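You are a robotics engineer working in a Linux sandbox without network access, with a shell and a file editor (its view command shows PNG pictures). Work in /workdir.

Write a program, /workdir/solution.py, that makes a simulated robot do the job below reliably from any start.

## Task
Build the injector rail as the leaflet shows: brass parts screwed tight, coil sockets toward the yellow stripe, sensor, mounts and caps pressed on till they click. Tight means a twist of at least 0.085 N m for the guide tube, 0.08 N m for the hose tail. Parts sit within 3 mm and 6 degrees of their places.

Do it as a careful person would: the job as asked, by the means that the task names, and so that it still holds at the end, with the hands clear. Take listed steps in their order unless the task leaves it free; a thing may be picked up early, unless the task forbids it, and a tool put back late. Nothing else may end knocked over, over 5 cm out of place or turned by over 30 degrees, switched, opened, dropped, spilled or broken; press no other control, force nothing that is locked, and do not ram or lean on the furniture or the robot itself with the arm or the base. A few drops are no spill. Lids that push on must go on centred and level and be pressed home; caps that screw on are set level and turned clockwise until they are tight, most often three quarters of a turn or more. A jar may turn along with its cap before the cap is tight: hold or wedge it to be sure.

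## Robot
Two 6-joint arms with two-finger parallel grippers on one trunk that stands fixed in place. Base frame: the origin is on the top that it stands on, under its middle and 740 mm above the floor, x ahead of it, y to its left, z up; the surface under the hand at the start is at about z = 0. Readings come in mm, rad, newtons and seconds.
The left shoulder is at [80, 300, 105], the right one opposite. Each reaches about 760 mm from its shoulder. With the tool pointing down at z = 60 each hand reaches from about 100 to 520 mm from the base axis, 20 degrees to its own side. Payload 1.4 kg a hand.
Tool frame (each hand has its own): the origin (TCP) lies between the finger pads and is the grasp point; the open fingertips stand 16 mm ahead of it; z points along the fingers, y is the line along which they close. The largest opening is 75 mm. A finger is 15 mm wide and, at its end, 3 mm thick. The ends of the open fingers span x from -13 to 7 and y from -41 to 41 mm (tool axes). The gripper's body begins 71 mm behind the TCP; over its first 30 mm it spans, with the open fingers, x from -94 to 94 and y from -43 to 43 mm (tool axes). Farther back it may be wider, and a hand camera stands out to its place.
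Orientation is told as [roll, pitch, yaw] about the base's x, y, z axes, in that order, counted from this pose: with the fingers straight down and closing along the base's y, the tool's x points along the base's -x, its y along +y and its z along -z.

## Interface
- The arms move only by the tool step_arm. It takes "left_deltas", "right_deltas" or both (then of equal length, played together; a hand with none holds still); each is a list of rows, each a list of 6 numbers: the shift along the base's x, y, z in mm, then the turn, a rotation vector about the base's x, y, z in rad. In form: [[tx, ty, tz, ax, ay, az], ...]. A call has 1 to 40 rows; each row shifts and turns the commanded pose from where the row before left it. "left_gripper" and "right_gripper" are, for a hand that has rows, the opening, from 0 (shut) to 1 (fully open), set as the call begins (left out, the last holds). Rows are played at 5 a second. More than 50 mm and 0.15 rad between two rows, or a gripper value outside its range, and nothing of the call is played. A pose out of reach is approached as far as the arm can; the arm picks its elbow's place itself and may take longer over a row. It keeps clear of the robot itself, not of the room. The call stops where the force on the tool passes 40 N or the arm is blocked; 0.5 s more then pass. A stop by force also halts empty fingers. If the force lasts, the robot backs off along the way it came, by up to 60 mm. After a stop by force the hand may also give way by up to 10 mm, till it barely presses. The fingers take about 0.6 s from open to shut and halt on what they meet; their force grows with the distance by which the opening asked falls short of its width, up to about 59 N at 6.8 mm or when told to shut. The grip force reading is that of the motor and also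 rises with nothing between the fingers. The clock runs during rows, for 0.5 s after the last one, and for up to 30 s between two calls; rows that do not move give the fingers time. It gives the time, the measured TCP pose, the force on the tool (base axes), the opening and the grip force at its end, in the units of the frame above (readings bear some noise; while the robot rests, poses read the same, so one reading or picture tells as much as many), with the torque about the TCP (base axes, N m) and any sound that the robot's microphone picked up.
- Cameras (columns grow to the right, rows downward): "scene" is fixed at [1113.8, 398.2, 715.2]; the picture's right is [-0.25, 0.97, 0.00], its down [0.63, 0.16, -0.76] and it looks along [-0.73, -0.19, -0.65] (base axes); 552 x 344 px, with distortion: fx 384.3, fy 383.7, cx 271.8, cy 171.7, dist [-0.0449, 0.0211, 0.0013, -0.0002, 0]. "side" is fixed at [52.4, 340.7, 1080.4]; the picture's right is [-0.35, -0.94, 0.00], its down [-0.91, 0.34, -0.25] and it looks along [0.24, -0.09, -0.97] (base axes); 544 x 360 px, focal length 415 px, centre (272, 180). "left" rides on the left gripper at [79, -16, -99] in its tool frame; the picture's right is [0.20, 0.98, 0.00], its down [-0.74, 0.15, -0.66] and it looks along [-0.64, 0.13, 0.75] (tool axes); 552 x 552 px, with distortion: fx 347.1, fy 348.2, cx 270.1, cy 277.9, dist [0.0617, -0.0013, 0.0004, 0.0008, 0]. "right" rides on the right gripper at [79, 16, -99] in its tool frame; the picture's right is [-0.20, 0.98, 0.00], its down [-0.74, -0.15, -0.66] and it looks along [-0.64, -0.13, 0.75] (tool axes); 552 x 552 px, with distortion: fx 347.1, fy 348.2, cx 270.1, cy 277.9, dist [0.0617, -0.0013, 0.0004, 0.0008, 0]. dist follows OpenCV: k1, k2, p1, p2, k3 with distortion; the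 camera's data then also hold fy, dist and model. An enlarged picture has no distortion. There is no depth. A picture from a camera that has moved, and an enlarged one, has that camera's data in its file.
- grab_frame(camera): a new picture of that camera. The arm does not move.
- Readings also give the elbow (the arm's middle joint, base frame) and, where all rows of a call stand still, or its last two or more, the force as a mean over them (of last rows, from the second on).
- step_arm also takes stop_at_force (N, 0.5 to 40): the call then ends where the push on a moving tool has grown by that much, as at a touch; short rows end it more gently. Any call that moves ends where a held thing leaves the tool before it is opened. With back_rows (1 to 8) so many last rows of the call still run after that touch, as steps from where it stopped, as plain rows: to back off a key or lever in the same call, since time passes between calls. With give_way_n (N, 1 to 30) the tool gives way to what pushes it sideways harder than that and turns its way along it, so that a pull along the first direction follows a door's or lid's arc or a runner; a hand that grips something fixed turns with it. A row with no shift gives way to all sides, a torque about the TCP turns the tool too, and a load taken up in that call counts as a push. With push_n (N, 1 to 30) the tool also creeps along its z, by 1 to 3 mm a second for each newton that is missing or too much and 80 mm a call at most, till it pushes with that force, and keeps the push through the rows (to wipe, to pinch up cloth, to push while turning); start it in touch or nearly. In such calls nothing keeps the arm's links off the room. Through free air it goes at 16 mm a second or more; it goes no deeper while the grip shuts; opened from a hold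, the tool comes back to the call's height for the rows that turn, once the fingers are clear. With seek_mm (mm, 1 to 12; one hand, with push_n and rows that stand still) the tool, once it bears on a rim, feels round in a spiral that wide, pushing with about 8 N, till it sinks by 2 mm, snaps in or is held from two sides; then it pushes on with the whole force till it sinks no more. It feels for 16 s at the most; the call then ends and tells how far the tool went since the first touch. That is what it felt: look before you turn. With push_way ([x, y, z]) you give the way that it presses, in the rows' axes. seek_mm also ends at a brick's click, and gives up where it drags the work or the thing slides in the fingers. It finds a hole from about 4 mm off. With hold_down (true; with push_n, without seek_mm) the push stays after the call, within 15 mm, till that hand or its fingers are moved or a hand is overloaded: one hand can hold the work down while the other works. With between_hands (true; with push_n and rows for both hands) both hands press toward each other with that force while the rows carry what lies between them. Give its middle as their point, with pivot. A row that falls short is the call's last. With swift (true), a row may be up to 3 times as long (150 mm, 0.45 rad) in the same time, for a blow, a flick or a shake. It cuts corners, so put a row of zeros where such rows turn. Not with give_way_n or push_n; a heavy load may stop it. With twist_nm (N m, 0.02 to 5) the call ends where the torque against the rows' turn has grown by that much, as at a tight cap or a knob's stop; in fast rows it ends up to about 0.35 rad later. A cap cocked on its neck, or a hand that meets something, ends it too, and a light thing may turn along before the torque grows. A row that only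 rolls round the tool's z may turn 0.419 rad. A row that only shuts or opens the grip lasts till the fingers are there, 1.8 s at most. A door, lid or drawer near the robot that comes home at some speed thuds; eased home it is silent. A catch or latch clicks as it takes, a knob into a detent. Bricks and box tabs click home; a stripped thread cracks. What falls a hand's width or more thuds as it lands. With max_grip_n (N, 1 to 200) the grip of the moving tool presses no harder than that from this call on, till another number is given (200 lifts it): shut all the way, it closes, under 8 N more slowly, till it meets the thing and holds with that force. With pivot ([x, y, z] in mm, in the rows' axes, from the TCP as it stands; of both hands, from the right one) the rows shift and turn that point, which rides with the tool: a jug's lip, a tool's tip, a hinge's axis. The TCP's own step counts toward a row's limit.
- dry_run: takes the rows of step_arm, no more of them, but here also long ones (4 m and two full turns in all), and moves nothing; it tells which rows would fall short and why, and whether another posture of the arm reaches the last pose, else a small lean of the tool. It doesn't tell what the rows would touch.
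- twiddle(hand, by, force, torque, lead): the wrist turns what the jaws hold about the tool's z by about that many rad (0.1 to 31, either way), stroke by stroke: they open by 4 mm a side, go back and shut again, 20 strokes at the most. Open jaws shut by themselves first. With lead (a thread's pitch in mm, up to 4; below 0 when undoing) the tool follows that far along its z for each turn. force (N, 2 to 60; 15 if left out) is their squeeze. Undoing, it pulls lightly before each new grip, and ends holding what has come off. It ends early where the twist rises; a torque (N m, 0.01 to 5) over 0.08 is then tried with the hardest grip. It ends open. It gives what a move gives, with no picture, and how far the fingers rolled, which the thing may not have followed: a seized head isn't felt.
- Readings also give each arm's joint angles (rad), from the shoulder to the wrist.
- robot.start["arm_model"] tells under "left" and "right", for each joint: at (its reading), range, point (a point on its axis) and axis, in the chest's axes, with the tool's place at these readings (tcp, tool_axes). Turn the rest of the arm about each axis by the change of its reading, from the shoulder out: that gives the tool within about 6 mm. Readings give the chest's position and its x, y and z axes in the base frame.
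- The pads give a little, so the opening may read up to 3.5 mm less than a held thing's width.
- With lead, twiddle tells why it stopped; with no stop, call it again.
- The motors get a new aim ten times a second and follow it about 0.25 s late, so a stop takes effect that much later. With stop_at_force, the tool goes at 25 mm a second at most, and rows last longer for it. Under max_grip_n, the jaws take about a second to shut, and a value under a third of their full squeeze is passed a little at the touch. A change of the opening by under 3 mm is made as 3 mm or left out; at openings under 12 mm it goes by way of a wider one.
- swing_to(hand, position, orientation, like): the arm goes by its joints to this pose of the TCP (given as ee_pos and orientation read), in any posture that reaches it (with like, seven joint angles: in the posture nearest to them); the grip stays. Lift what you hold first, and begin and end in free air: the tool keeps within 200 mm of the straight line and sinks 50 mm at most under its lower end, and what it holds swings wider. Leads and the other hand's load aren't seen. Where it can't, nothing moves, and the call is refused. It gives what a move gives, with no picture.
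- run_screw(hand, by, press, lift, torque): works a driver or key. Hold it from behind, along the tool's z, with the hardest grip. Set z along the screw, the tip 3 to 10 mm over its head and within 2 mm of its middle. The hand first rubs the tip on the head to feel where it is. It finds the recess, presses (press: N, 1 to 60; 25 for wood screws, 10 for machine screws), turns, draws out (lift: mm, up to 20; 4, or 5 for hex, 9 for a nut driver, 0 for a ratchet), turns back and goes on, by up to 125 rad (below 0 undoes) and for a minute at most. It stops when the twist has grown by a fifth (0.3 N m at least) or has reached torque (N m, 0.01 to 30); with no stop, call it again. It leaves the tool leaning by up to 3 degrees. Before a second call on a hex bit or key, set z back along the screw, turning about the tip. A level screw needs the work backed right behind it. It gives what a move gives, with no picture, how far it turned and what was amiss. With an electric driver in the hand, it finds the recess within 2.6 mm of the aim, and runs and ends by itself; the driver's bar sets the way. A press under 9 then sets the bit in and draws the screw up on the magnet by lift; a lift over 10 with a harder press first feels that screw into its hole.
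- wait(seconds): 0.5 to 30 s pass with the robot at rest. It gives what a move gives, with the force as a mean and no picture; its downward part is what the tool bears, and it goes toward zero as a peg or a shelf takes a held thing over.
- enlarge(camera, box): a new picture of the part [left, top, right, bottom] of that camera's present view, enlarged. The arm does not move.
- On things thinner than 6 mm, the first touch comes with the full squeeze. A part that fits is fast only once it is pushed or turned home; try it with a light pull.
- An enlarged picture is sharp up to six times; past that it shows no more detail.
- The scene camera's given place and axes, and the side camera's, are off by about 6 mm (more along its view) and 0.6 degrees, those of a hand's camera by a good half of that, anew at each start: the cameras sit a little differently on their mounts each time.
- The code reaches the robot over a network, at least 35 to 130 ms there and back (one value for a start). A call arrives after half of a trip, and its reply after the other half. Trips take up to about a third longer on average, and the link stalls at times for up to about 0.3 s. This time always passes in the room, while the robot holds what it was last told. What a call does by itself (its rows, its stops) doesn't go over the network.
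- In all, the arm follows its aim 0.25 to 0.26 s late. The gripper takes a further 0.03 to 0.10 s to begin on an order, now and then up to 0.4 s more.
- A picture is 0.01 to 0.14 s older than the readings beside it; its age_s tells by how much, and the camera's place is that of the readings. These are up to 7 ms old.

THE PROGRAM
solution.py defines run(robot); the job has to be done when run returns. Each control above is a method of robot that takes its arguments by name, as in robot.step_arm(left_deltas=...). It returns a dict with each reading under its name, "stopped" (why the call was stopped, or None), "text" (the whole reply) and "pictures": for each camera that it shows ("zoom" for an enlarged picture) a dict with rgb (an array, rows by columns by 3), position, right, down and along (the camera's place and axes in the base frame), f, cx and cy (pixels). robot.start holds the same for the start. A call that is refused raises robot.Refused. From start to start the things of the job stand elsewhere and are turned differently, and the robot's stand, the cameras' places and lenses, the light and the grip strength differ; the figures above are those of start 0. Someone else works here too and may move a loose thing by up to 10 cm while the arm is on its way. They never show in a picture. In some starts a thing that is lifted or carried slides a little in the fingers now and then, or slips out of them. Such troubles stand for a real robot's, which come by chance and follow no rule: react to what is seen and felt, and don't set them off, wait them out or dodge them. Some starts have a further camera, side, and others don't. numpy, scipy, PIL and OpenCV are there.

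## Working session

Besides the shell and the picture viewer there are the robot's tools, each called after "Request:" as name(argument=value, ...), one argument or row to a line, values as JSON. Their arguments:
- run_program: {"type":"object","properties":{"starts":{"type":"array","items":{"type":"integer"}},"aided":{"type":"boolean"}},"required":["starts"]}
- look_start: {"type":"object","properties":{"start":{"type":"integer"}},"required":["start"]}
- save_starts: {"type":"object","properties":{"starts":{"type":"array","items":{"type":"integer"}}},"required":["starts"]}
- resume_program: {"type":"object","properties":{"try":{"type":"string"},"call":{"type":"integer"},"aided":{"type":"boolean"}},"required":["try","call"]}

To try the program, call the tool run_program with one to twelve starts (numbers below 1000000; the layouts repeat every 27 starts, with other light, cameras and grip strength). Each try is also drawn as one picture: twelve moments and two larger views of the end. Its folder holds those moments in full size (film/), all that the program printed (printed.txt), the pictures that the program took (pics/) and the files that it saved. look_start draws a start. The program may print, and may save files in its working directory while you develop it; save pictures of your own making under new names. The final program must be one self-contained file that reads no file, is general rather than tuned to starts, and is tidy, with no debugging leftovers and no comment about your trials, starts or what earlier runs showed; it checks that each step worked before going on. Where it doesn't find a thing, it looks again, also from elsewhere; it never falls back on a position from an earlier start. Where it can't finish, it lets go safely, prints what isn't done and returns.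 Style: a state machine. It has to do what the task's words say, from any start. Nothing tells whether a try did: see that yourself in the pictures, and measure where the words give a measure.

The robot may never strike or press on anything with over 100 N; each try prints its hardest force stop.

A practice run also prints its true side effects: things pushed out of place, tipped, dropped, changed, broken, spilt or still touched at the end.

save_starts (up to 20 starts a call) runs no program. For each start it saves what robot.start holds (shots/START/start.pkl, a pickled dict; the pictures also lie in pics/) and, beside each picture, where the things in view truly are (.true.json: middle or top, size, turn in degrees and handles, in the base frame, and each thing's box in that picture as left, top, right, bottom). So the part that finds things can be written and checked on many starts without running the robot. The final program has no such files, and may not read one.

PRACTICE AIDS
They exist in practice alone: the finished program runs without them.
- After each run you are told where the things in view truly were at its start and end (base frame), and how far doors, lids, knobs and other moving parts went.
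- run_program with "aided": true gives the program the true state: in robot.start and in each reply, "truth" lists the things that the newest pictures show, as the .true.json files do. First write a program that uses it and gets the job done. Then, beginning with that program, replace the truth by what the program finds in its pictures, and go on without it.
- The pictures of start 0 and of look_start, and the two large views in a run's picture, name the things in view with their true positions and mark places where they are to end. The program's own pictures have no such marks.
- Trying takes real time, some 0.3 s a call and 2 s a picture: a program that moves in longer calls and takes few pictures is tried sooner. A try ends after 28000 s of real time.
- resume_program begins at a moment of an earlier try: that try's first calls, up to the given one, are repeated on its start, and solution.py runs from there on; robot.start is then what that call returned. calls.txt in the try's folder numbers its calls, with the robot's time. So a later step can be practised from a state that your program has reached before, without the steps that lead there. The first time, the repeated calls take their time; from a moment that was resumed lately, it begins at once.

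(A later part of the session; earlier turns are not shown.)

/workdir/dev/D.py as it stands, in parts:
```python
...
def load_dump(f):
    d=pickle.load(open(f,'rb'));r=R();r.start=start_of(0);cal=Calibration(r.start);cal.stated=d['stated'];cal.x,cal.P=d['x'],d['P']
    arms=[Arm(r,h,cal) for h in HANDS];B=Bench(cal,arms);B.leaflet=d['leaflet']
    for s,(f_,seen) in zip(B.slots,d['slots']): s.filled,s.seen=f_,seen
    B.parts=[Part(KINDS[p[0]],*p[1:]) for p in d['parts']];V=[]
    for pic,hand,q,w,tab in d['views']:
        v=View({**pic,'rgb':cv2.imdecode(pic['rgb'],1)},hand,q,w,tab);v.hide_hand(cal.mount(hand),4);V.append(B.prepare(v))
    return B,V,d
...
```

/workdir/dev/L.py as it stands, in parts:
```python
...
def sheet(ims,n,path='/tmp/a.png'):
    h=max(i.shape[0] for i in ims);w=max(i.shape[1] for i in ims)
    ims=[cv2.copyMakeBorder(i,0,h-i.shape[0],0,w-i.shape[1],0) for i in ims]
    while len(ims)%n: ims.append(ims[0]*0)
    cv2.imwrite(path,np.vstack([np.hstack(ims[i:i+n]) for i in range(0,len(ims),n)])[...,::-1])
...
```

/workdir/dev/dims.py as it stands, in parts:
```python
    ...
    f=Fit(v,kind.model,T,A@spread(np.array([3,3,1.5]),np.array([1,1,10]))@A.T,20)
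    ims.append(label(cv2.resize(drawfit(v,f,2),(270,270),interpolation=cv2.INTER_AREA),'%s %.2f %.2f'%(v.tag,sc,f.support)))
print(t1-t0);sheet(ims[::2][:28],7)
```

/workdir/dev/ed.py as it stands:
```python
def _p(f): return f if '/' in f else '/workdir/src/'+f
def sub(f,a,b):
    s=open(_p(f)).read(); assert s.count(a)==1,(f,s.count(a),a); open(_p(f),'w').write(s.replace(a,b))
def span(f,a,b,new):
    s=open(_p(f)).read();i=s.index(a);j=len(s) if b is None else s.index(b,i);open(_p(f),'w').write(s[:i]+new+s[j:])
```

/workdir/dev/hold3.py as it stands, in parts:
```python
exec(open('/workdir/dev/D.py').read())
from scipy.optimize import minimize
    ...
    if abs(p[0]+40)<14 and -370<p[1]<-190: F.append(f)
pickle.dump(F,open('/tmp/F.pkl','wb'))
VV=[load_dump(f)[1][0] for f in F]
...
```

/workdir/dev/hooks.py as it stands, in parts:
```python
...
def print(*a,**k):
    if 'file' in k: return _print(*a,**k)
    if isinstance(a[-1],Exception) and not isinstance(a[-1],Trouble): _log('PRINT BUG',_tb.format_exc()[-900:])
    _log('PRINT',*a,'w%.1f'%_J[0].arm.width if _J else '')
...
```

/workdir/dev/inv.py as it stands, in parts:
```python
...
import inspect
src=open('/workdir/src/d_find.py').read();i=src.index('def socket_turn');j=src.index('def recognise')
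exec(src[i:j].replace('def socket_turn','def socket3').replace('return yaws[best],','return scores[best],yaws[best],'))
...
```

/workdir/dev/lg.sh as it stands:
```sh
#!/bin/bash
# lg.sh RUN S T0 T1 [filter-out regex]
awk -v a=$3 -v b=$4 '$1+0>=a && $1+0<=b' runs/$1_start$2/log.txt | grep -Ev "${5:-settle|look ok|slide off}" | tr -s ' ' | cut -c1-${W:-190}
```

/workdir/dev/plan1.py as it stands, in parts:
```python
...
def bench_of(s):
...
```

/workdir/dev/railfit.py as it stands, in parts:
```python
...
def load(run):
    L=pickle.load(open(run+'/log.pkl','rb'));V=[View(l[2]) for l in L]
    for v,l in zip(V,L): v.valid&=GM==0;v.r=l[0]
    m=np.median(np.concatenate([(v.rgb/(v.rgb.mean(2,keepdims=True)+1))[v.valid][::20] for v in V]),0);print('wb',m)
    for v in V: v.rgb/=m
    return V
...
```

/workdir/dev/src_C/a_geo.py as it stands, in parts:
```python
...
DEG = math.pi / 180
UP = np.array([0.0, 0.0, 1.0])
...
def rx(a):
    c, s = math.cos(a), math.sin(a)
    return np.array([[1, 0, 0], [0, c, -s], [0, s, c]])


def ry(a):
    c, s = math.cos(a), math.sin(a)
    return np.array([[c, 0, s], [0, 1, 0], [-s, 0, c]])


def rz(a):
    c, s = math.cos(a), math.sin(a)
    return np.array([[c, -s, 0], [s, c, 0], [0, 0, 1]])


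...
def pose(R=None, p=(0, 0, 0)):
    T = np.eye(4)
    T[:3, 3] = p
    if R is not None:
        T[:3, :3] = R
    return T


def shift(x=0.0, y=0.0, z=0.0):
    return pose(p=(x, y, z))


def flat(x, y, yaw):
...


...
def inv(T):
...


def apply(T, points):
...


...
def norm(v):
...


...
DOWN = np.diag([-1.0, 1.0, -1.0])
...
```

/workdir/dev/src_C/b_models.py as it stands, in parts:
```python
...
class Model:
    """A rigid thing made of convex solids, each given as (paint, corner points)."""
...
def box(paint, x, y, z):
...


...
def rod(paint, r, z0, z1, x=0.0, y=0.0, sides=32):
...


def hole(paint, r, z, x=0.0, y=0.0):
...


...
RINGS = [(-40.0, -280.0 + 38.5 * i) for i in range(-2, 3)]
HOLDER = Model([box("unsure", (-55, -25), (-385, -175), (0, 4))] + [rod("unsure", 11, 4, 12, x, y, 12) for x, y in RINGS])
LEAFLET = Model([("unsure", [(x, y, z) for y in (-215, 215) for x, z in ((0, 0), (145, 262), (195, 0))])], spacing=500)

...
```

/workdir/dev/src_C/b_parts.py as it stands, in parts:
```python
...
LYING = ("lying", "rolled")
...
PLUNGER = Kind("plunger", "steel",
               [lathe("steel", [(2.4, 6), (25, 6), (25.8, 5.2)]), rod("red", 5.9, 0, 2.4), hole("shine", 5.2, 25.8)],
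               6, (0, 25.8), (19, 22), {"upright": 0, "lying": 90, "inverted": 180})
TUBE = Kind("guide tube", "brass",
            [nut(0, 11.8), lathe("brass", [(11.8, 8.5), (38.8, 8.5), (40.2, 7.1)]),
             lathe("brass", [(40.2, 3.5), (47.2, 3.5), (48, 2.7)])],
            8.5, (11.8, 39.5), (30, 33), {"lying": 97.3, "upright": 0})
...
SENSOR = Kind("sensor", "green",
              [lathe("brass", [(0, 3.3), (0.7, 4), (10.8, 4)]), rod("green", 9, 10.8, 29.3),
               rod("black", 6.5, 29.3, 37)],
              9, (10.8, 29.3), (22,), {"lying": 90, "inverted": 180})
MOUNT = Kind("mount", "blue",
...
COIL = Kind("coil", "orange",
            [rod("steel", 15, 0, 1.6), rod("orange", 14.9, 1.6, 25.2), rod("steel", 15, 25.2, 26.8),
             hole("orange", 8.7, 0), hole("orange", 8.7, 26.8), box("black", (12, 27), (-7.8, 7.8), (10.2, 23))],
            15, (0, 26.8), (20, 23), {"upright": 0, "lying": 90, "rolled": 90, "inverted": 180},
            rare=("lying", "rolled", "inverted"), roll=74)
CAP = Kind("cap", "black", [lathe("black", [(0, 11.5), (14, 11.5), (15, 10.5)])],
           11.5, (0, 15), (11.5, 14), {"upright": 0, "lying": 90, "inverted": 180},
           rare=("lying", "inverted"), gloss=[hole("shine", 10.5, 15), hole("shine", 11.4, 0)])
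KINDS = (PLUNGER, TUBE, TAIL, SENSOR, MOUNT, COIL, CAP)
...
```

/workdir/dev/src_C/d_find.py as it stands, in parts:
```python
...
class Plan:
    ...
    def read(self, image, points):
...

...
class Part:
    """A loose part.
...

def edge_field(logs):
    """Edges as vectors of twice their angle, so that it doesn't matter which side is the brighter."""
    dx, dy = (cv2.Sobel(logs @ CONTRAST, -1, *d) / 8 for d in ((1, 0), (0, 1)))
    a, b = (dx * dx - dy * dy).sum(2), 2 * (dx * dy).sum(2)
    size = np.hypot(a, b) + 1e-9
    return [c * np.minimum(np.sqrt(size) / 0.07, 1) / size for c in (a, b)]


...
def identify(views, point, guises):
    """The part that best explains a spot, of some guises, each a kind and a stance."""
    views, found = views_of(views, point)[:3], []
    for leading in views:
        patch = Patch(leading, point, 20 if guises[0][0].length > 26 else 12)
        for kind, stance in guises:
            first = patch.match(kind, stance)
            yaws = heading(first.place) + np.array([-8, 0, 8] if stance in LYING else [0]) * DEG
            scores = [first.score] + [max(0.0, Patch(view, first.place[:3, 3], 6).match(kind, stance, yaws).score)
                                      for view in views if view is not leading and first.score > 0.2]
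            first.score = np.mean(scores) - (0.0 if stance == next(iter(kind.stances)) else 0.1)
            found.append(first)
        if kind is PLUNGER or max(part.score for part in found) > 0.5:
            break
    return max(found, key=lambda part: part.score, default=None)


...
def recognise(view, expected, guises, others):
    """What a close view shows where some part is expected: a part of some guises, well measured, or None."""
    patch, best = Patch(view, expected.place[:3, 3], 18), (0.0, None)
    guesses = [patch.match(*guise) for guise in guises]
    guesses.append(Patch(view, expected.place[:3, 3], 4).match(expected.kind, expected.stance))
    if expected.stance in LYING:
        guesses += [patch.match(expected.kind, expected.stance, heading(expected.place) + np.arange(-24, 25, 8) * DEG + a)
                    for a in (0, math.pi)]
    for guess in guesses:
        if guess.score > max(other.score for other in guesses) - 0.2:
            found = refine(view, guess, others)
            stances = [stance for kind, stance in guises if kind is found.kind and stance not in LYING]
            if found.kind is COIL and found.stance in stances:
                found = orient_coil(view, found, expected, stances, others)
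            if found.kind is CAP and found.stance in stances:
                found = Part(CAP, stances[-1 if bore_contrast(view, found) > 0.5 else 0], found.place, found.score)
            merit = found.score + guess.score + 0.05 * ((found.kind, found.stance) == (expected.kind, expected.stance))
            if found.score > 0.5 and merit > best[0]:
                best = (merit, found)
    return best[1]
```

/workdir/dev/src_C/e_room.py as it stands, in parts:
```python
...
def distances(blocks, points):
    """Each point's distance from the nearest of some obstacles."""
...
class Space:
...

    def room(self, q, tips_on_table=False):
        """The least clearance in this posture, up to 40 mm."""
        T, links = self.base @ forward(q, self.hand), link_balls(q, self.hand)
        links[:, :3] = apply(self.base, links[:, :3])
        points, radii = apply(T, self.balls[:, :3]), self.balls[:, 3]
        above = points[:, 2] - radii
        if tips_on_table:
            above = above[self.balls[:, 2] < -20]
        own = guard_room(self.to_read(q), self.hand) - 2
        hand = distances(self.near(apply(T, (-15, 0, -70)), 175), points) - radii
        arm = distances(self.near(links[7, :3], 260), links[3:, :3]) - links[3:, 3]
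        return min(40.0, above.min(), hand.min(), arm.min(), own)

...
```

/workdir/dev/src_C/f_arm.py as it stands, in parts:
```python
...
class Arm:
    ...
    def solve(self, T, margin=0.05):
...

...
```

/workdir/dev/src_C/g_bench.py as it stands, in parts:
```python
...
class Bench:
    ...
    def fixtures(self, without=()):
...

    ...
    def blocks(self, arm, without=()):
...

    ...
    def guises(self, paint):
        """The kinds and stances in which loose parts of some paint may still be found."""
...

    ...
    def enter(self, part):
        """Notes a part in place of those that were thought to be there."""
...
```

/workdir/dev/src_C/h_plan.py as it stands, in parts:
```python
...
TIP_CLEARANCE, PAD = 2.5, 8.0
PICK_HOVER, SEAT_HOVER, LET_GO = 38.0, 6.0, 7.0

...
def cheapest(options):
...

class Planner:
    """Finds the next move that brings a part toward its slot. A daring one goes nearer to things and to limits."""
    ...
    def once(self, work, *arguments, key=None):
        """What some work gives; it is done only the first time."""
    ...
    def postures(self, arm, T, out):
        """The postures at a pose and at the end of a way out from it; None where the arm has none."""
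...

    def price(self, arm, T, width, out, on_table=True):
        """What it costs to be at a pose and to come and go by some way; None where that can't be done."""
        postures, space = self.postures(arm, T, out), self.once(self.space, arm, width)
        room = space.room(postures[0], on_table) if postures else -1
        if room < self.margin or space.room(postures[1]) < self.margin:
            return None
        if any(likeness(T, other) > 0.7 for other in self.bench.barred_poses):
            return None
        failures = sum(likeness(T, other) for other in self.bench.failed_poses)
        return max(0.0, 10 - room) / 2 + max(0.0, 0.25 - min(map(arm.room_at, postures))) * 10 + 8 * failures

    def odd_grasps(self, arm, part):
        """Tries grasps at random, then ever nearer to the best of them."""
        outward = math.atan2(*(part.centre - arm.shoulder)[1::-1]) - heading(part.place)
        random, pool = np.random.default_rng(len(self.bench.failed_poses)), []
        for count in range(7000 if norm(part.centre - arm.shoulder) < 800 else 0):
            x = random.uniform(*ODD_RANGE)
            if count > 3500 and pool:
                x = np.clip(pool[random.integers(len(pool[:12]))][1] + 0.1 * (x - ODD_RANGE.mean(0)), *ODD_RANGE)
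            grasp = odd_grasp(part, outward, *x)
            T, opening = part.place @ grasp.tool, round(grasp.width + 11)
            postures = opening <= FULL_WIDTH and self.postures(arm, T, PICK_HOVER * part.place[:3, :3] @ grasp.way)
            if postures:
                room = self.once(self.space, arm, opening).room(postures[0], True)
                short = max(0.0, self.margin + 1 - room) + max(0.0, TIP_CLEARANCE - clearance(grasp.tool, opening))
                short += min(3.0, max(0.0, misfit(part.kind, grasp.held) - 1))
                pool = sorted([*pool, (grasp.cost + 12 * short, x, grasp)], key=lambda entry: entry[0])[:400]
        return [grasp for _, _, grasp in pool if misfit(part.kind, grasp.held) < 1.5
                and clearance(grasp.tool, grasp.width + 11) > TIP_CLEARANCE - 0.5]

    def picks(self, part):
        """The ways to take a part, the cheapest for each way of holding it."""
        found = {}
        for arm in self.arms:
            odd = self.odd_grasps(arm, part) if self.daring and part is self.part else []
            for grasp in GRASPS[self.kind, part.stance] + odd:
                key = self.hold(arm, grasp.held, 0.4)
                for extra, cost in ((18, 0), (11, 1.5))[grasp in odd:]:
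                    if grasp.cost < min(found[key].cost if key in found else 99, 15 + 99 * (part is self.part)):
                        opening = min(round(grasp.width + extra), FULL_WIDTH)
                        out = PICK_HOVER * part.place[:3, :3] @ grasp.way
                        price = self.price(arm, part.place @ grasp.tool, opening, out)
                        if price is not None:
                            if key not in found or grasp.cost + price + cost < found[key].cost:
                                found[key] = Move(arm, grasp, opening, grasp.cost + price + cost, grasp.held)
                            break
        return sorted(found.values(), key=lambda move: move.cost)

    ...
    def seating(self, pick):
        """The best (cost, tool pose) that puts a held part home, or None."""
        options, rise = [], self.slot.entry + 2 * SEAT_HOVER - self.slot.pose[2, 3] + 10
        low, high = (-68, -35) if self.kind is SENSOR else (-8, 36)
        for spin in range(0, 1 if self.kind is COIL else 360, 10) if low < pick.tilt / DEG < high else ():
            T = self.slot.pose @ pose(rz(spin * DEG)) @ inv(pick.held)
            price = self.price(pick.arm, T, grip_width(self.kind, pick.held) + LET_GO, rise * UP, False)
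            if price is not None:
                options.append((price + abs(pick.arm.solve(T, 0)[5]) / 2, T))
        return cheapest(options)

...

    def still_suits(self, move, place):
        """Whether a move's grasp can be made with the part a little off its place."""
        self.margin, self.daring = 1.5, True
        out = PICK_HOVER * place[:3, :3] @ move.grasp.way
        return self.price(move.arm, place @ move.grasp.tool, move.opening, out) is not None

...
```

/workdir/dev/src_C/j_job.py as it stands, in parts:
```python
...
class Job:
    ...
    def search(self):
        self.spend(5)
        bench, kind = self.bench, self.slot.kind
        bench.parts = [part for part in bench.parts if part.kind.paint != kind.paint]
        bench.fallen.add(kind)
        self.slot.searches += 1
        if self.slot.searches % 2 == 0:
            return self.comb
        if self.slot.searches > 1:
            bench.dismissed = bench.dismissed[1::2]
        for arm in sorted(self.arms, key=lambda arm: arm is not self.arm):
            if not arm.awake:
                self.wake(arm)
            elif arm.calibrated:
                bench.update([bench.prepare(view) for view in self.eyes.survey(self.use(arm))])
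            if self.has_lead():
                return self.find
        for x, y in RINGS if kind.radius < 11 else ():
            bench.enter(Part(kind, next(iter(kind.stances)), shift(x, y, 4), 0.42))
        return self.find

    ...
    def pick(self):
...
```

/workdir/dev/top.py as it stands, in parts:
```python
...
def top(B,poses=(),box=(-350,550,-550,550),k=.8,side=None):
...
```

```bash
cd /workdir && for f in runs/0[12]*/log.txt; do awk -v f=$f '/^ *[0-9.]+ [A-Z_]+ #/{st=$2; if($2=="FIND")k=$4" "$5} /left the tool/{print f,$1,st,k,"LEFT"} /not held as/{print f,$1,st,k,"notheld",$NF}' $f; done | cut -c6-; ls runs/0[12]*/log.txt | wc -l; grep -l -i "slip" runs/*/*.txt | head
```

```text
015_start7/log.txt 609.6 SET_DOWN hose tail LEFT
015_start7/log.txt 609.6 SET_DOWN hose tail LEFT
019_start10/log.txt 219.8 ALIGN guide tube LEFT
019_start10/log.txt 219.8 ALIGN guide tube LEFT
019_start10/log.txt 1545.6 PICK coil -21 LEFT
019_start10/log.txt 1545.6 PICK coil -21 LEFT
019_start10/log.txt 1614.0 PICK coil 21 LEFT
019_start10/log.txt 1614.0 PICK coil 21 LEFT
019_start12/log.txt 207.4 PICK guide tube LEFT
019_start12/log.txt 207.4 PICK guide tube LEFT
019_start12/log.txt 1458.4 PICK coil -63 LEFT
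019_start12/log.txt 1458.4 PICK coil -63 LEFT
019_start5/log.txt 1337.7 ALIGN hose tail LEFT
019_start5/log.txt 1337.7 ALIGN hose tail LEFT
019_start5/log.txt 1379.6 SET_DOWN hose tail LEFT
019_start5/log.txt 1379.6 SET_DOWN hose tail LEFT
019_start7/log.txt 237.5 PICK guide tube LEFT
019_start7/log.txt 237.5 PICK guide tube LEFT
021_start20/log.txt 237.4 PICK guide tube notheld w0.0
021_start20/log.txt 1036.8 PICK hose tail notheld w26.0
021_start20/log.txt 1359.8 PICK coil 21 LEFT
021_start20/log.txt 1359.8 PICK coil 21 LEFT
021_start21/log.txt 1501.0 PICK coil 21 notheld w41.0
021_start21/log.txt 1559.8 PICK coil 63 notheld w41.6
021_start21/log.txt 1613.7 PICK coil 63 notheld w41.3
021_start21/log.txt 1633.9 PICK coil 63 notheld w41.6
021_start21/log.txt 1661.6 PICK coil 63 notheld w41.3
021_start21/log.txt 1681.8 PICK coil 63 notheld w41.3
021_start21/log.txt 1726.5 PICK coil 63 notheld w41.0
021_start23/log.txt 588.5 PICK guide tube notheld w20.4
021_start25/log.txt 920.7 PICK guide tube notheld w0.0
021_start25/log.txt 1666.6 PICK coil -63 notheld w41.6
021_start25/log.txt 1785.2 PICK coil 63 notheld w41.6
021_start26/log.txt 183.2 PICK guide tube notheld w20.2
021_start26/log.txt 609.8 PICK guide tube notheld w21.1
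022_start15/log.txt 305.7 PICK cap -63 notheld w31.6
022_start6/log.txt 117.5 PICK coil -63 notheld w42.5
022_start6/log.txt 135.6 PICK coil -63 notheld w43.9
022_start8/log.txt 92.4 PICK coil -63 LEFT
022_start8/log.txt 92.4 PICK coil -63 LEFT
026_start42/log.txt 282.0 ALIGN guide tube LEFT
026_start42/log.txt 282.0 ALIGN guide tube LEFT
029_start81/log.txt 883.5 PICK guide tube notheld w0.0
029_start83/log.txt 806.1 PICK plunger 63 notheld w0.0
029_start84/log.txt 2218.1 PICK sensor -104 notheld w27.1
029_start84/log.txt 2440.9 SET_DOWN hose tail LEFT
029_start84/log.txt 2440.9 SET_DOWN hose tail LEFT
029_start85/log.txt 660.4 PICK guide tube LEFT
029_start85/log.txt 660.4 PICK guide tube LEFT
029_start88/log.txt 1213.1 PICK sensor -104 notheld w0.0
029_start88/log.txt 1326.9 PICK sensor -104 notheld w11.7
029_start88/log.txt 1491.3 PICK hose tail LEFT
029_start88/log.txt 1491.3 PICK hose tail LEFT
029_start88/log.txt 1757.2 PICK coil -21 LEFT
029_start88/log.txt 1757.2 PICK coil -21 LEFT
029_start90/log.txt 190.7 PICK plunger 63 notheld w21.0
029_start90/log.txt 204.2 PICK plunger 63 notheld w21.8
029_start90/log.txt 219.6 PICK plunger 63 notheld w21.2
029_start91/log.txt 1704.3 PICK cap 21 notheld w31.7
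94
```

```bash
cd /workdir && python - <<'E'
exec(open('dev/ed.py').read())
span('b_models.py','RINGS = ','LEAFLET = ','''RING_X, RING_YS = -38.8, [-205 - 37.8 * i for i in range(5)]
HOLDER = Model([box("slate", (-54, -24), (-385, -175), (0, 4)),
                rod("white", 11, 4, 16, RING_X, RING_YS[4]), hole("slate", 4.6, 16, RING_X, RING_YS[4])]
               + [rod("white", 11, 4, 10.5, RING_X, y) for y in RING_YS[:4]]
               + [hole("slate", 6.6, 10.5, RING_X, y) for y in RING_YS[:4]]
               + [rod("unsure", 6.5, 4, 9, RING_X, y, sides=12) for y in (-185, -376)])
''')
sub('b_parts.py','''(22,), {"lying": 90, "inverted": 180})''','''(22,), {"lying": 90, "inverted": 180, "upright": 0}, rare=("upright",))''')
sub('d_find.py','''def edge_field(logs):''','''def in_holder(kind):
    """The parts of some kind that could stand in the holder's rings."""
    ys, z = {PLUNGER: (RING_YS[:4], 4), SENSOR: (RING_YS[4:], 5)}.get(kind, ([], 0))
    return [Part(kind, "upright", shift(RING_X, y, z), 0.42) for y in ys]


def plausible(part):
    """A part as it was seen, or standing in the holder if it was seen there; None if it can't be there."""
    if abs(part.centre[0] - RING_X) > part.kind.radius + 6 or abs(part.centre[1] - RING_YS[2]) > 105:
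        return part
    for standing in in_holder(part.kind):
        if abs(standing.centre[1] - part.centre[1]) < 15:
            return Part(part.kind, "upright", standing.place, part.score, part.seen_from)
    return None


def edge_field(logs):''')
sub('d_find.py','''    for guess in guesses:
        if guess.score > max(''','''    guesses = list(filter(None, map(plausible, guesses)))
    for guess in guesses:
        if guess.score > max(''')
sub('d_find.py','''    return max(found, key=lambda part: part.score, default=None)''','''    return max(filter(None, map(plausible, found)), key=lambda part: part.score, default=None)''')
sub('j_job.py','''        for x, y in RINGS if kind.radius < 11 else ():
            bench.enter(Part(kind, next(iter(kind.stances)), shift(x, y, 4), 0.42))
''','''        for part in in_holder(kind):
            bench.enter(part)
''')
sub('h_plan.py','''        low, high = (-68, -35) if self.kind is SENSOR else (-8, 36)
        for spin in range(0, 1 if self.kind is COIL else 360, 10) if low < pick.tilt / DEG < high else ():''','''        handy = (-68 if self.kind is SENSOR else -8) < pick.tilt / DEG < 36
        for spin in range(0, 1 if self.kind is COIL else 360, 10) if handy else ():''')
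E
cat > dev/rec1.py <<'E'
exec(open('/workdir/dev/D.py').read())
# rerun recognise on loose dumps; record guess score & support
F=pickle.load(open('/tmp/F.pkl','rb')) if sys.argv[2]=='F' else sorted(sum([glob.glob(f'runs/{r}/d_*_loose.pkl') for r in sys.argv[2:]],[]))
_r=refine;LOG=[]
def refine(view,part,*a):
    r=_r(view,part,*a);LOG.append((part,r));return r
out=[]
for f in F:
    B,V,d=load_dump(f);v=V[0];v.open=v.inside;k,st,place=d['extra'];part=Part(KINDS[k],st,place)
    if st in part.kind.rare: B.fallen.add(part.kind)
    LOG.clear();r=recognise(v,part,B.guises(part.kind.paint),[(m,inv(v.camera)@T) for m,T in B.fixtures()])
    g=max([p.score for p,_ in LOG if p.score!=1],default=0);s=max([x.score for _,x in LOG],default=0)
    out.append((f,k,r and (KINDS.index(r.kind),r.stance,r.place),g,s))
    if sys.argv[2]=='F': print(f[13:22],KINDS[k].name,place[:3,3].round(),r and r.place[:3,3].round(1),'%.2f %.2f'%(g,s))
pickle.dump(out,open(sys.argv[1],'wb'))
E
python dev/rec1.py /tmp/x.pkl F
```

```text
t15/d_025 cap [ -45. -206.    0.] None 0.00 0.00
t15/d_026 cap [ -45. -205.   -1.] None 0.00 0.00
t15/d_028 cap [ -45. -243.    0.] None 0.00 0.00
t15/d_029 cap [ -41. -246.   -0.] None 0.00 0.00
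t15/d_031 cap [ -44. -318.    0.] None 0.00 0.00
t15/d_031 cap [ -41. -313.   -0.] None 0.00 0.00
t15/d_032 cap [ -45. -280.    0.] None 0.00 0.00
t15/d_035 cap [ -43. -281.   -0.] None 0.00 0.00
t15/d_036 cap [ -42. -208.   -1.] None 0.00 0.00
t15/d_036 cap [ -41. -240.   -1.] None 0.00 0.00
t15/d_037 cap [ -40. -239.   -1.] None 0.00 0.00
t15/d_038 cap [ -46. -204.    0.] None 0.00 0.00
t15/d_039 cap [ -44. -200.   -0.] None 0.00 0.00
t15/d_040 cap [ -41. -201.   -1.] None 0.36 0.14
t83/d_025 plunger [ -40. -203.    4.] [ -39.6 -204.7    3.6] 0.54 0.59
t83/d_025 plunger [ -40. -242.    4.] None 0.46 0.16
t83/d_026 plunger [ -40. -280.    4.] None 0.49 0.11
t83/d_026 plunger [ -40. -318.    4.] None 0.49 0.16
t83/d_027 plunger [ -40. -357.    4.] None 0.00 0.00
t83/d_041 plunger [ -40. -242.    4.] None 0.51 0.10
t83/d_041 plunger [ -40. -318.    4.] None 0.50 0.12
t83/d_042 plunger [ -40. -357.    4.] None 0.41 0.15
t83/d_044 plunger [ -45. -296.    0.] None 0.53 0.26
t83/d_046 plunger [ -40. -203.    4.] [ -40.  -203.8    3.8] 0.59 0.63
t83/d_046 plunger [ -40. -280.    4.] None 0.47 0.25
t83/d_059 plunger [ -40. -318.    4.] None 0.48 0.17
t83/d_061 plunger [ -40. -203.    4.] [ -39.2 -204.3    3.6] 0.63 0.65
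t83/d_062 plunger [ -39. -202.    5.] [ -40.  -204.2    4. ] 0.49 0.50
t83/d_063 plunger [ -40. -242.    4.] None 0.49 0.21
t83/d_064 plunger [ -40. -280.    4.] None 0.47 0.30
t83/d_064 plunger [ -40. -357.    4.] None 0.42 0.12
t83/d_077 plunger [ -40. -318.    4.] None 0.40 0.14
t83/d_078 plunger [ -40. -357.    4.] None 0.53 0.49
t83/d_078 plunger [ -40. -242.    4.] None 0.45 0.07
t83/d_079 plunger [ -33. -196.    0.] [ -39.8 -204.8    3.7] 0.40 0.67
t83/d_080 plunger [ -38. -208.    0.] [ -40.3 -203.6    4. ] 0.52 0.58
t83/d_081 plunger [ -28. -200.    0.] [ -38.4 -203.3    4.5] 0.54 0.77
t83/d_082 plunger [ -32. -201.    1.] None 0.45 0.49
t90/d_018 plunger [ -51. -350.    0.] None 0.50 0.11
t90/d_018 plunger [ -46. -356.   -0.] None 0.00 0.00
t90/d_019 plunger [ -43. -357.   -1.] None 0.00 0.00
t90/d_020 plunger [ -42. -354.   -1.] None 0.00 0.00
t90/d_021 plunger [ -42. -354.   -2.] None 0.00 0.00
t90/d_021 plunger [ -39. -354.   -2.] None 0.00 0.00
t91/d_156 cap [ -45. -203.    0.] None 0.00 0.00
t91/d_157 cap [ -45. -202.   -0.] None 0.00 0.00
t91/d_160 cap [ -45. -241.    0.] None 0.00 0.00
t91/d_162 cap [ -44. -242.   -1.] None 0.00 0.00
t91/d_168 cap [ -46. -278.    0.] None 0.00 0.00
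t91/d_170 cap [ -43. -278.   -0.] None 0.00 0.00
t91/d_171 cap [ -46. -314.    0.] None 0.00 0.00
t91/d_172 cap [ -45. -317.   -1.] None 0.00 0.00
```

```bash
cd /workdir && python - <<'E'
exec(open('dev/ed.py').read())
sub('d_find.py','''            if found.score > 0.5 and merit > best[0]:''','''            if found.score > 0.5 - 0.1 * over_holder(found) and merit > best[0]:''')
sub('d_find.py','''def plausible(part):
    """A part as it was seen, or standing in the holder if it was seen there; None if it can't be there."""
    if abs(part.centre[0] - RING_X) > part.kind.radius + 6 or abs(part.centre[1] - RING_YS[2]) > 105:
''','''def over_holder(part):
    return abs(part.centre[0] - RING_X) < part.kind.radius + 8 and abs(part.centre[1] - RING_YS[2]) < 108


def plausible(part):
    """A part as it was seen, or standing in the holder if it was seen there; None if it can't be there."""
    if not over_holder(part):
''')
E
export OMP_NUM_THREADS=1; time (python dev/rec1.py /tmp/r1.pkl 029_start8{1,2,3,4,5} &  python dev/rec1.py /tmp/r2.pkl 029_start{86,87,88,89,90,91,92}; wait)
python - <<'E'
import pickle,numpy as np
np.set_printoptions(precision=2,suppress=True,linewidth=170)
L=pickle.load(open('/tmp/r1.pkl','rb'))+pickle.load(open('/tmp/r2.pkl','rb'))
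for k in range(7):
    X=np.array([l[3:5] for l in L if l[1]==k and l[2]]);print(k,len(X),np.sort(X[:,0])[:8],np.median(X[:,0]).round(2),np.sort(X[:,1])[:6],'none',sum(l[1]==k and not l[2] for l in L))
print([(l[0][13:23],l[1],round(l[3],2),round(l[4],2)) for l in L if l[2] and l[3]<.42])
E
```

```text
0 118 [0.28 0.4  0.45 0.49 0.52 0.53 0.54 0.54] 0.7 [0.49 0.49 0.5  0.51 0.58 0.59] none 145
1 169 [0.6  0.79 0.79 0.8  0.82 0.82 0.82 0.82] 0.94 [0.64 0.65 0.69 0.71 0.71 0.72] none 1
2 49 [0.85 0.86 0.86 0.86 0.87 0.87 0.87 0.87] 0.92 [0.56 0.66 0.67 0.67 0.67 0.7 ] none 2
3 49 [0.62 0.64 0.66 0.69 0.69 0.7  0.71 0.71] 0.79 [0.58 0.62 0.64 0.71 0.71 0.71] none 2
4 89 [0.7  0.7  0.71 0.71 0.71 0.71 0.72 0.73] 0.86 [0.66 0.68 0.68 0.68 0.71 0.71] none 0
5 122 [0.58 0.62 0.65 0.66 0.66 0.66 0.67 0.67] 0.78 [0.63 0.64 0.64 0.65 0.65 0.65] none 4
6 94 [0.69 0.69 0.71 0.71 0.72 0.73 0.74 0.74] 0.84 [0.61 0.63 0.64 0.68 0.73 0.75] none 10
[('t83/d_0796', 0, 0.4, np.float64(0.67)), ('t83/d_0810', 0, 0.28, np.float64(0.84))]
real	2m25.193s
user	4m30.623s
sys	0m1.579s
```

```bash
cd /workdir && python - <<'E'
exec(open('dev/ed.py').read())
sub('d_find.py','''        if guess.score > max(other.score for other in guesses) - 0.2:''','''        if guess.score > max(other.score for other in guesses) - 0.2 and (guess.score > 0.42 or guess.kind is PLUNGER):''')
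E
cat > dev/far1.py <<'E'
import sys;A=sys.argv[1:];sys.argv=sys.argv[:1];__name__='x'
exec(open('/workdir/dev/top.py').read());exec(open('/workdir/dev/plan1.py').read().split('\n',1)[1])
D=pickle.load(open('dev/benches.pkl','rb'));ims=[]
for s in sorted(D):
    B,arms=bench_of(s)
    L=[(round(min(norm((p.centre-a.shoulder)[:2]) for a in arms)),p.kind.name,p.stance[0],p.centre[:2].round().tolist(),round(p.score,2)) for p in B.parts if p.score>.5]
    print(s,[l for l in sorted(L,reverse=True) if l[0]>625])
    if str(s) in A: ims.append(top(B,k=.5))
sheet(ims,2)
E
python dev/far1.py 84 85
```

```text
0 []
1 []
5 [(655, 'coil', 'u', [182.0, 367.0], np.float64(0.77))]
6 [(634, 'guide tube', 'l', [256.0, 360.0], np.float64(0.84))]
7 []
8 []
9 [(639, 'coil', 'u', [82.0, 410.0], np.float64(0.82))]
10 []
11 [(633, 'guide tube', 'l', [298.0, 306.0], np.float64(0.87))]
12 []
13 [(716, 'guide tube', 'l', [259.0, 352.0], np.float64(0.9))]
14 []
15 []
16 []
17 []
18 []
19 [(637, 'guide tube', 'l', [163.0, 369.0], np.float64(0.79))]
20 [(629, 'mount', 'l', [348.0, -181.0], np.float64(0.79))]
21 []
22 []
23 [(682, 'guide tube', 'l', [216.0, 384.0], np.float64(0.86))]
24 [(663, 'coil', 'u', [285.0, 315.0], np.float64(0.64)), (634, 'cap', 'u', [252.0, 310.0], np.float64(0.54))]
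25 [(633, 'guide tube', 'l', [355.0, 212.0], np.float64(0.87))]
26 []
81 []
82 []
83 []
84 [(754, 'plunger', 'u', [30.0, -340.0], np.float64(0.64)), (701, 'cap', 'u', [20.0, -285.0], np.float64(0.75)), (644, 'cap', 'u', [209.0, -240.0], np.float64(0.76))]
85 []
86 [(660, 'coil', 'u', [185.0, 369.0], np.float64(0.79))]
87 [(631, 'guide tube', 'l', [256.0, 359.0], np.float64(0.83))]
88 []
89 []
90 [(642, 'coil', 'u', [83.0, 412.0], np.float64(0.74))]
91 []
92 [(632, 'guide tube', 'l', [300.0, 302.0], np.float64(0.82))]
```

View /tmp/a.png

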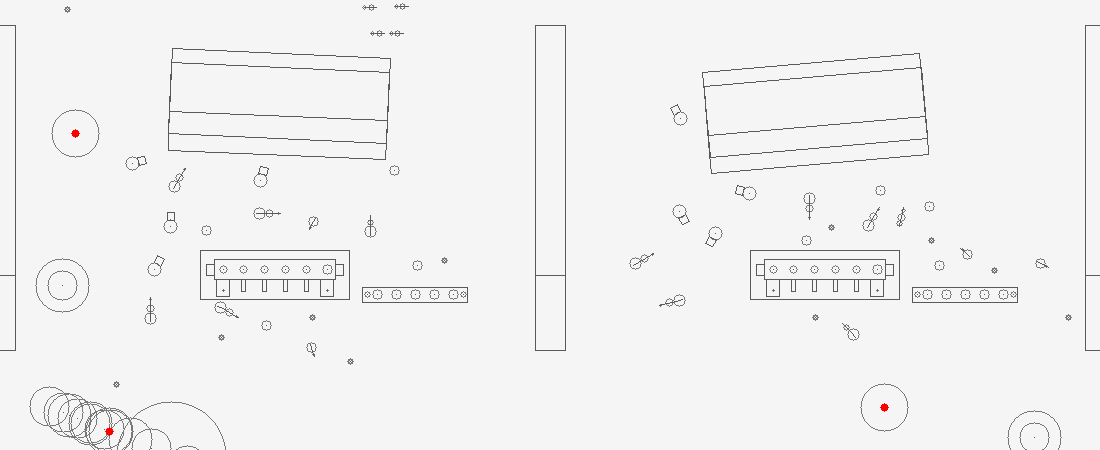

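```bash
cd /workdir && for f in runs/02[1-9]*/log.txt runs/019*/log.txt; do awk -v f=$f '/ plan /{odd=($0~/ODD/); p=$0} /PICK #/{if(odd){w=1;t=p}} w&&/(Trouble|amend)/{gsub(/ +/," ",t); sub(/score [0-9.]+/,"",t); sub(/->.*/,"",t); print substr(f,6,11),t,"=>",substr($0,8,50);w=0}' $f; done | cut -c1-170; dev/lg.sh 029 88 1180 1420 'settle|look|slide|#' | cut -c1-150 | head -24
```

```text
021_start20 1016.2 plan hose tail lying [ 74.9 -298.2 10.6]  left daring cost 38.2 tilt -104 ODD open 38  => PRINT Trouble: the hose tail is not held as it sho
021_start21 1480.4 plan coil upright [-185.8 68.4 11.6]  left daring cost 21.5 tilt -22 ODD open 53  => PRINT Trouble: the coil is not held as it should b
021_start21 1539.3 plan coil upright [-186.2 67.7 11.8]  left daring cost 29.2 tilt -29 ODD open 54  => PRINT Trouble: the coil is not held as it should b
021_start21 1595.0 plan coil upright [-181.2 61.6 13.1]  left daring cost 23.7 tilt -5 ODD open 54  => PRINT Trouble: the coil is not held as it should b
021_start21 1618.6 plan coil upright [-182.7 67.3 11.2]  left daring cost 36.6 tilt -25 ODD open 54  => PRINT Trouble: the coil is not held as it should b
021_start21 1641.8 plan coil upright [-180.6 66.7 12.7]  left daring cost 41.9 tilt -14 ODD open 53  => PRINT Trouble: the coil is not held as it should b
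021_start21 1666.6 plan coil upright [-182.7 66.1 11.1]  left daring cost 48.4 tilt -28 ODD open 53  => PRINT Trouble: the coil is not held as it should b
021_start21 1713.6 plan coil upright [-182.9 66.3 11.5]  left daring cost 47.0 tilt -6 ODD open 53  => PRINT Trouble: the coil is not held as it should b
021_start25 1643.4 plan coil upright [-73.8 74.8 10. ]  left daring cost 11.9 tilt 21 ODD open 54  => PRINT Trouble: the coil is not held as it should b
021_start25 1760.8 plan coil upright [-72.5 73.3 10.8]  left daring cost 19.4 tilt 27 ODD open 54  => PRINT Trouble: the coil is not held as it should b
022_start1/  106.3 plan coil upright [65.8 32.4 10. ]  left daring cost 25.8 tilt -0 ODD open 41  =>   amend cost 0.0 tilt -1 -> ('upright', array([-10
022_start15  250.1 plan cap inverted [ -45. -205.1 6.9]  left daring cost 65.7 tilt -179 ODD open 34  =>   amend cost 0.0 tilt -179 -> ('inverted', array([
029_start84 2203.0 plan sensor lying [-253.8 -330.5 12.8]  right daring cost 94.4 tilt -50 ODD open 47  => PRINT Trouble: the sensor is not held as it should
029_start87  843.7 plan guide tube lying [256.1 362.9 9.5]  left daring cost 53.1 tilt -73 ODD open 43  =>   amend cost 0.0 tilt -73 -> ('lying', array([-20.
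029_start88 1189.4 plan sensor lying [-248.9 -170.5 8.7]  left daring cost 95.3 tilt 93 ODD open 47  => PRINT Trouble: the sensor is not held as it should
029_start88 1298.4 plan sensor lying [-271.5 -171.2 6.3]  right daring cost 39.1 tilt 72 ODD open 31  => PRINT Trouble: the sensor is not held as it should
029_start91 1562.0 plan cap upright [ -44.7 -202.4 7.2]  left daring cost 18.0 tilt 5 ODD open 34  =>   amend cost 0.6 tilt 4 -> slot
029_start91 1600.8 plan cap inverted [ -44.3 -241.8 6.8]  left daring cost 63.4 tilt -180 ODD open 34  =>   amend cost 0.0 tilt -180 -> ('inverted', array([
029_start91 1711.2 plan cap inverted [ -44.9 -316.8 6.9]  left daring cost 62.7 tilt -180 ODD open 34  =>   amend cost 0.0 tilt -180 -> ('inverted', array([
019_start0/  733.0 plan guide tube lying [413.9 335.4 10.3]  left daring cost 46.5 tilt -48 ODD open 45  =>   amend cost 0.0 tilt -47 -> ('upright', array([-8
019_start5/ 1540.4 plan coil upright [184.2 373.1 13.4]  left daring cost 18.6 tilt 48 ODD open 53  => PRINT Trouble: the hand didn't get to the coil
1185.2 seated mount p[-0.2 -0.1 0.4] ax[-0.3 0.1 57.3] yaw 4.2 sup 0.88 len 46
1189.4 loose sensor lying [-248. -170. 9.] sup 0.83 lying d[-0.9 -0.5 -0.3] z-0.3 dyaw -3
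1189.4 plan sensor lying [-248.9 -170.5 8.7] score 0.83 None
1189.4 plan sensor lying [-248.9 -170.5 8.7] score 0.83 None
1189.4 plan sensor lying [-248.9 -170.5 8.7] score 0.83 left daring cost 95.3 tilt 93 ODD open 47 -> ('lying', array([-80., 260., 9.]))
1209.3 loose sensor lying [-248.9 -170.5 8.7] sup 0.80 lying d[ 0.9 3.7 -1.1] z-1.4 dyaw 0
1213.1 PRINT Trouble: the sensor is not held as it should be w0.0
1217.2 loose sensor lying [-248. -166.8 7.6] sup 0.31 None
1233.8 parts cap/u(-360,75)49 cap/u(-93,-78)73 coi/u(129,217)69 coi/u(26,452)56 cap/u(81,-252)77 cap/u(167,-23)84 cap/u(-128,-152)75 hos/l(-200,-246)8
1292.4 parts coi/u(129,217)69 coi/u(26,452)56 hos/l(-200,-246)87 sen/l(-268,-173)52 coi/u(19,306)79 coi/u(38,226)76 cap/u(-124,-151)87 cap/u(162,-26)8
1298.4 loose sensor lying [-269.6 -173.2 9. ] sup 0.62 lying d[-1.8 2. -2.7] z-2.7 dyaw -1
1298.4 plan sensor lying [-271.5 -171.2 6.3] score 0.62 None
1298.4 plan sensor lying [-271.5 -171.2 6.3] score 0.62 right daring cost 39.1 tilt 72 ODD open 31 -> ('lying', array([-120., -220., 9.]))
1318.3 loose sensor lying [-271.5 -171.2 6.3] sup 0.64 lying d[ 0.6 -2.5 -0.2] z-2.9 dyaw -1
1326.9 PRINT Trouble: the sensor is not held as it should be w11.7
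1332.9 loose sensor lying [-268.5 -174.8 9. ] sup 0.79 lying d[-0.7 0.3 -0.8] z-0.8 dyaw 1
1332.9 plan sensor lying [-269.2 -174.5 8.2] score 0.79 None
1332.9 plan sensor lying [-269.2 -174.5 8.2] score 0.79 right daring cost 40.1 tilt 106 ODD open 30 -> ('lying', array([-180., -80., 9.]))
1354.0 loose sensor lying [-269.2 -174.5 8.2] sup 0.23 None
1368.5 loose sensor lying [-265.2 -176.5 9. ] sup 0.83 lying d[-2.9 3.6 -1.9] z-1.9 dyaw 1
1368.5 plan sensor lying [-268.1 -172.9 7.1] score 0.83 None
1368.5 plan sensor lying [-268.1 -172.9 7.1] score 0.83 right daring cost 42.6 tilt 75 open 44 -> ('lying', array([-120., -220., 9.]))
1392.3 loose sensor lying [-268.1 -172.9 7.1] sup 0.58 lying d[ 1.7 -2.1 -1.8] z-3.7 dyaw 1
1403.0 held ['0.44', '0.48'] w16.5 was p[17.4 -0. 26.3] ax[-55.2 0. -15.4] now p[19.2 -1.1 26. ] ax[-56.2 0.2 -11.2]
```

```bash
cd /workdir && cat dev/short.py | head -30; python - <<'E'
exec(open('dev/ed.py').read())
# floor
sub('e_room.py','''    def room(self, q, tips_on_table=False):
        """The least clearance in this posture, up to 40 mm."""''','''    def room(self, q, floor=None):
        """The least clearance in this posture, up to 40 mm. Where the table's height is given, the tips may touch it."""''')
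sub('e_room.py','''        if tips_on_table:
            above = above[self.balls[:, 2] < -20]''','''        if floor is not None:
            above = above[self.balls[:, 2] < -20] - floor''')
sub('h_plan.py','out, on_table=True):','out, floor=0.0):')
sub('h_plan.py','space.room(postures[0], on_table)','space.room(postures[0], floor)')
sub('h_plan.py','.room(postures[0], True)','.room(postures[0], part.place[2, 3])')
sub('h_plan.py','price = self.price(arm, part.place @ grasp.tool, opening, out)','price = self.price(arm, part.place @ grasp.tool, opening, out, part.place[2, 3])')
sub('h_plan.py','rise * UP, False)','rise * UP)')
sub('h_plan.py','move.opening, out) is not None','move.opening, out, place[2, 3]) is not None')
sub('h_plan.py','''    def still_suits(self''','''    def rakes(self, arm, course):
        """Poses, with their costs, from which the closed fingers can draw the part along the table in some direction."""
        part, back = self.part, -rz(course)[:, 0]
        points = apply(part.pose, part.kind.skin) - part.place[:3, 3]
        points = points[np.abs(points @ rz(course)[:, 1]) < 8]
        top, edge = points[:, 2].max(), (points @ back).max()
        for tilt, lean, yaw, spin in itertools.product((20, 0, 40, 50, 56, 62, 68, -20), (0, 20, -20, 38, -38),
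                                                       (0, 20, -20), (90, -90)):
            R = rz(course + yaw * DEG) @ ry(tilt * DEG) @ rx(lean * DEG) @ rz(spin * DEG) @ DOWN
            cost, slope = abs(tilt - 20) / 20 + abs(lean) / 10 + abs(yaw) / 4, math.tan(max(tilt, 0) * DEG)
            for more, depth in ((0, top - 3), (2, 8), (5, 4)):
                yield cost + more, pose(R, part.place[:3, 3] + back * (edge + 6 + depth * slope) + (top - depth) * UP)
            if part.stance not in LYING:
                yield cost + 8, pose(R, part.place[:3, 3] + top * UP)

    def nudge(self):
        """A way to draw the part to where it can be taken: the arm, the tool's first pose and its shift; or None."""
        part, best, options = self.part, (np.inf, None), []
        for arm, course in itertools.product(self.arms, np.arange(0, 360, 20) * DEG):
            path = part.centre + np.outer(np.arange(0, 121, 10), rz(course)[:, 0])
            room = distances(self.blocks[arm], path)
            free = np.minimum.accumulate(room) >= min(room[0], part.kind.radius + 5 + 12 * (part.stance in LYING))
            ways = [tuple(path[i] - path[0]) for i in (4, 8, 12) if free[i]]
            options += [(cost + norm(way) / 20, arm, T, way) for cost, T in self.rakes(arm, course) for way in ways]
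        for cost, arm, T, way in sorted(options, key=lambda option: option[0]):
            prices = (self.price(arm, shift(*np.multiply(way, share)) @ T, 0, RAKE_HOVER * UP, part.place[2, 3])
                      for share in (0, 1, 0.5, 0.25, 0.75))
            prices = list(itertools.takewhile(lambda price: price is not None, prices)) if cost < best[0] else []
            if len(prices) == 5 and cost + max(prices) < best[0]:
                moved = Part(part.kind, part.stance, shift(*way) @ part.place)
                cost += max(prices) + min([pick.cost for pick in self.once(self.picks, moved, key=way)], default=30)
                best = cheapest([best, (cost, (arm, T, np.array(way)))])
        return best[1]

    def still_suits(self''')
sub('h_plan.py','PICK_HOVER, SEAT_HOVER, LET_GO = 38.0, 6.0, 7.0','PICK_HOVER, RAKE_HOVER, SEAT_HOVER, LET_GO = 38.0, 32.0, 6.0, 7.0')
E
cat > dev/far2.py <<'E'
import sys;A=sys.argv[1:];sys.argv=sys.argv[:1];__name__='x'
exec(open('/workdir/dev/top.py').read());exec(open('/workdir/dev/plan1.py').read().split('\n',1)[1])
ims=[]
for s,k,st,xy,yaw in [(84,PLUNGER,'upright',(30,-340),0),(84,CAP,'upright',(20,-285),0),(84,SENSOR,'lying',(-254,-330),1),(85,COIL,None,(312,290),0),(88,SENSOR,None,(-249,-170),0),(13,TUBE,None,(259,352),0)]:
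    B,arms=bench_of(s);p=next((p for p in B.parts if p.kind is k and norm(p.centre[:2]-xy)<20),None)
    if p is None: p=Part(k,st,flat(*xy,yaw));B.parts.append(p)
    t0=time.time();P=Planner(B,arms,p,next(x for x in B.slots if x.kind is k),False);n=P.nudge()
    print(s,k.name,len(P.picks(p)),'%.1fs'%(time.time()-t0),n and (n[0].hand,n[1][:3,3]-p.place[:3,3],n[1][:3,2],n[2]))
    if n: ims.append(top(B,[(n[0],n[0].solve(n[1],0),0),(n[0],n[0].solve(shift(*n[2])@n[1],0),0)],k=.33))
sheet(ims,3)
E
python dev/far2.py
```

```text
# ---- short aided practice: only the first steps
_T0=_time.time()
def _cal(self,r,arm,*a): _log('CALIB',arm.hand,len(r),arm.calibrated)
_wrap(Eyes,'calibrate',_cal)
def _setup(job):
    if 'truth' not in job.robot.start: return
    B=job.bench;lk=Eyes.look;n=[0]
    def look(self,arm,*a):
        n[0]+=1
        return (self.bench.prepare(self.view(arm,arm.picture())),None) if n[0]<=9 else lk(self,arm,*a)
    Eyes.look=look
    for name in('find','plan','check','search','comb'):
        def g(self,f=getattr(Job,name)): return self.finish if _time.time()-_T0>540 or _T[0]>290 else f(self)
        setattr(Job,name,g)
    if any(t['name']=='injector coil' and np.allclose(t['centre'][:2],c,atol=3) for t in job.robot.start['truth'] for c in[(208,466),(374,592)]): B.slots[:]=[B.slots[8]]
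84 plunger 0 2.7s None
84 cap 0 5.0s ('right', array([ 0.,  0., 15.]), array([ 0.13, -0.75, -0.64]), array([-6.95, 39.39,  0.  ]))
84 sensor 4 3.0s ('right', array([ -7.33, -41.56,   3.  ]), array([-0.13, -0.75, -0.64]), array([13.89, 78.78,  0.  ]))
85 coil 0 3.4s None
88 sensor 0 13.7s None
13 guide tube 0 2.9s ('left', array([ 4.84, 27.46, 19.91]), array([ 0.86,  0.26, -0.44]), array([ -6.95, -39.39,   0.  ]))
```

```bash
cd /workdir && python - <<'E'
exec(open('dev/ed.py').read())
span('h_plan.py','            for more, depth in ((0, top - 3)','    def nudge(self)','''            tips = [(more, back * (edge + 6 + depth * slope) + (top - depth) * UP)
                    for more, depth in ((0, top - 3), (2, 8), (5, 4))] + [(8, top * UP)] * (part.stance not in LYING)
            for more, tip in tips:
                yield cost + more, pose(R, part.place[:3, 3] + tip) @ shift(z=-16)

''')
E
python dev/far2.py
```

```text
84 plunger 0 3.6s ('right', array([-7.89, 12.  , 32.9 ]), array([ 0.49, -0.75, -0.44]), array([ 60.  , 103.92,   0.  ]))
84 cap 0 5.9s ('right', array([  2.57, -14.55,  17.28]), array([ 0.13, -0.75, -0.64]), array([-6.95, 39.39,  0.  ]))
84 sensor 4 2.7s ('right', array([ -5.2 , -29.49,  13.28]), array([-0.13, -0.75, -0.64]), array([13.89, 78.78,  0.  ]))
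85 coil 0 3.7s None
88 sensor 0 7.8s ('right', array([  1.03, -25.67,  17.13]), array([-0.39, -0.26, -0.88]), array([ 6.95, 39.39,  0.  ]))
13 guide tube 0 3.7s ('left', array([15.07, 19.79, 27.84]), array([ 0.86,  0.27, -0.44]), array([-61.28, -51.42,   0.  ]))
```

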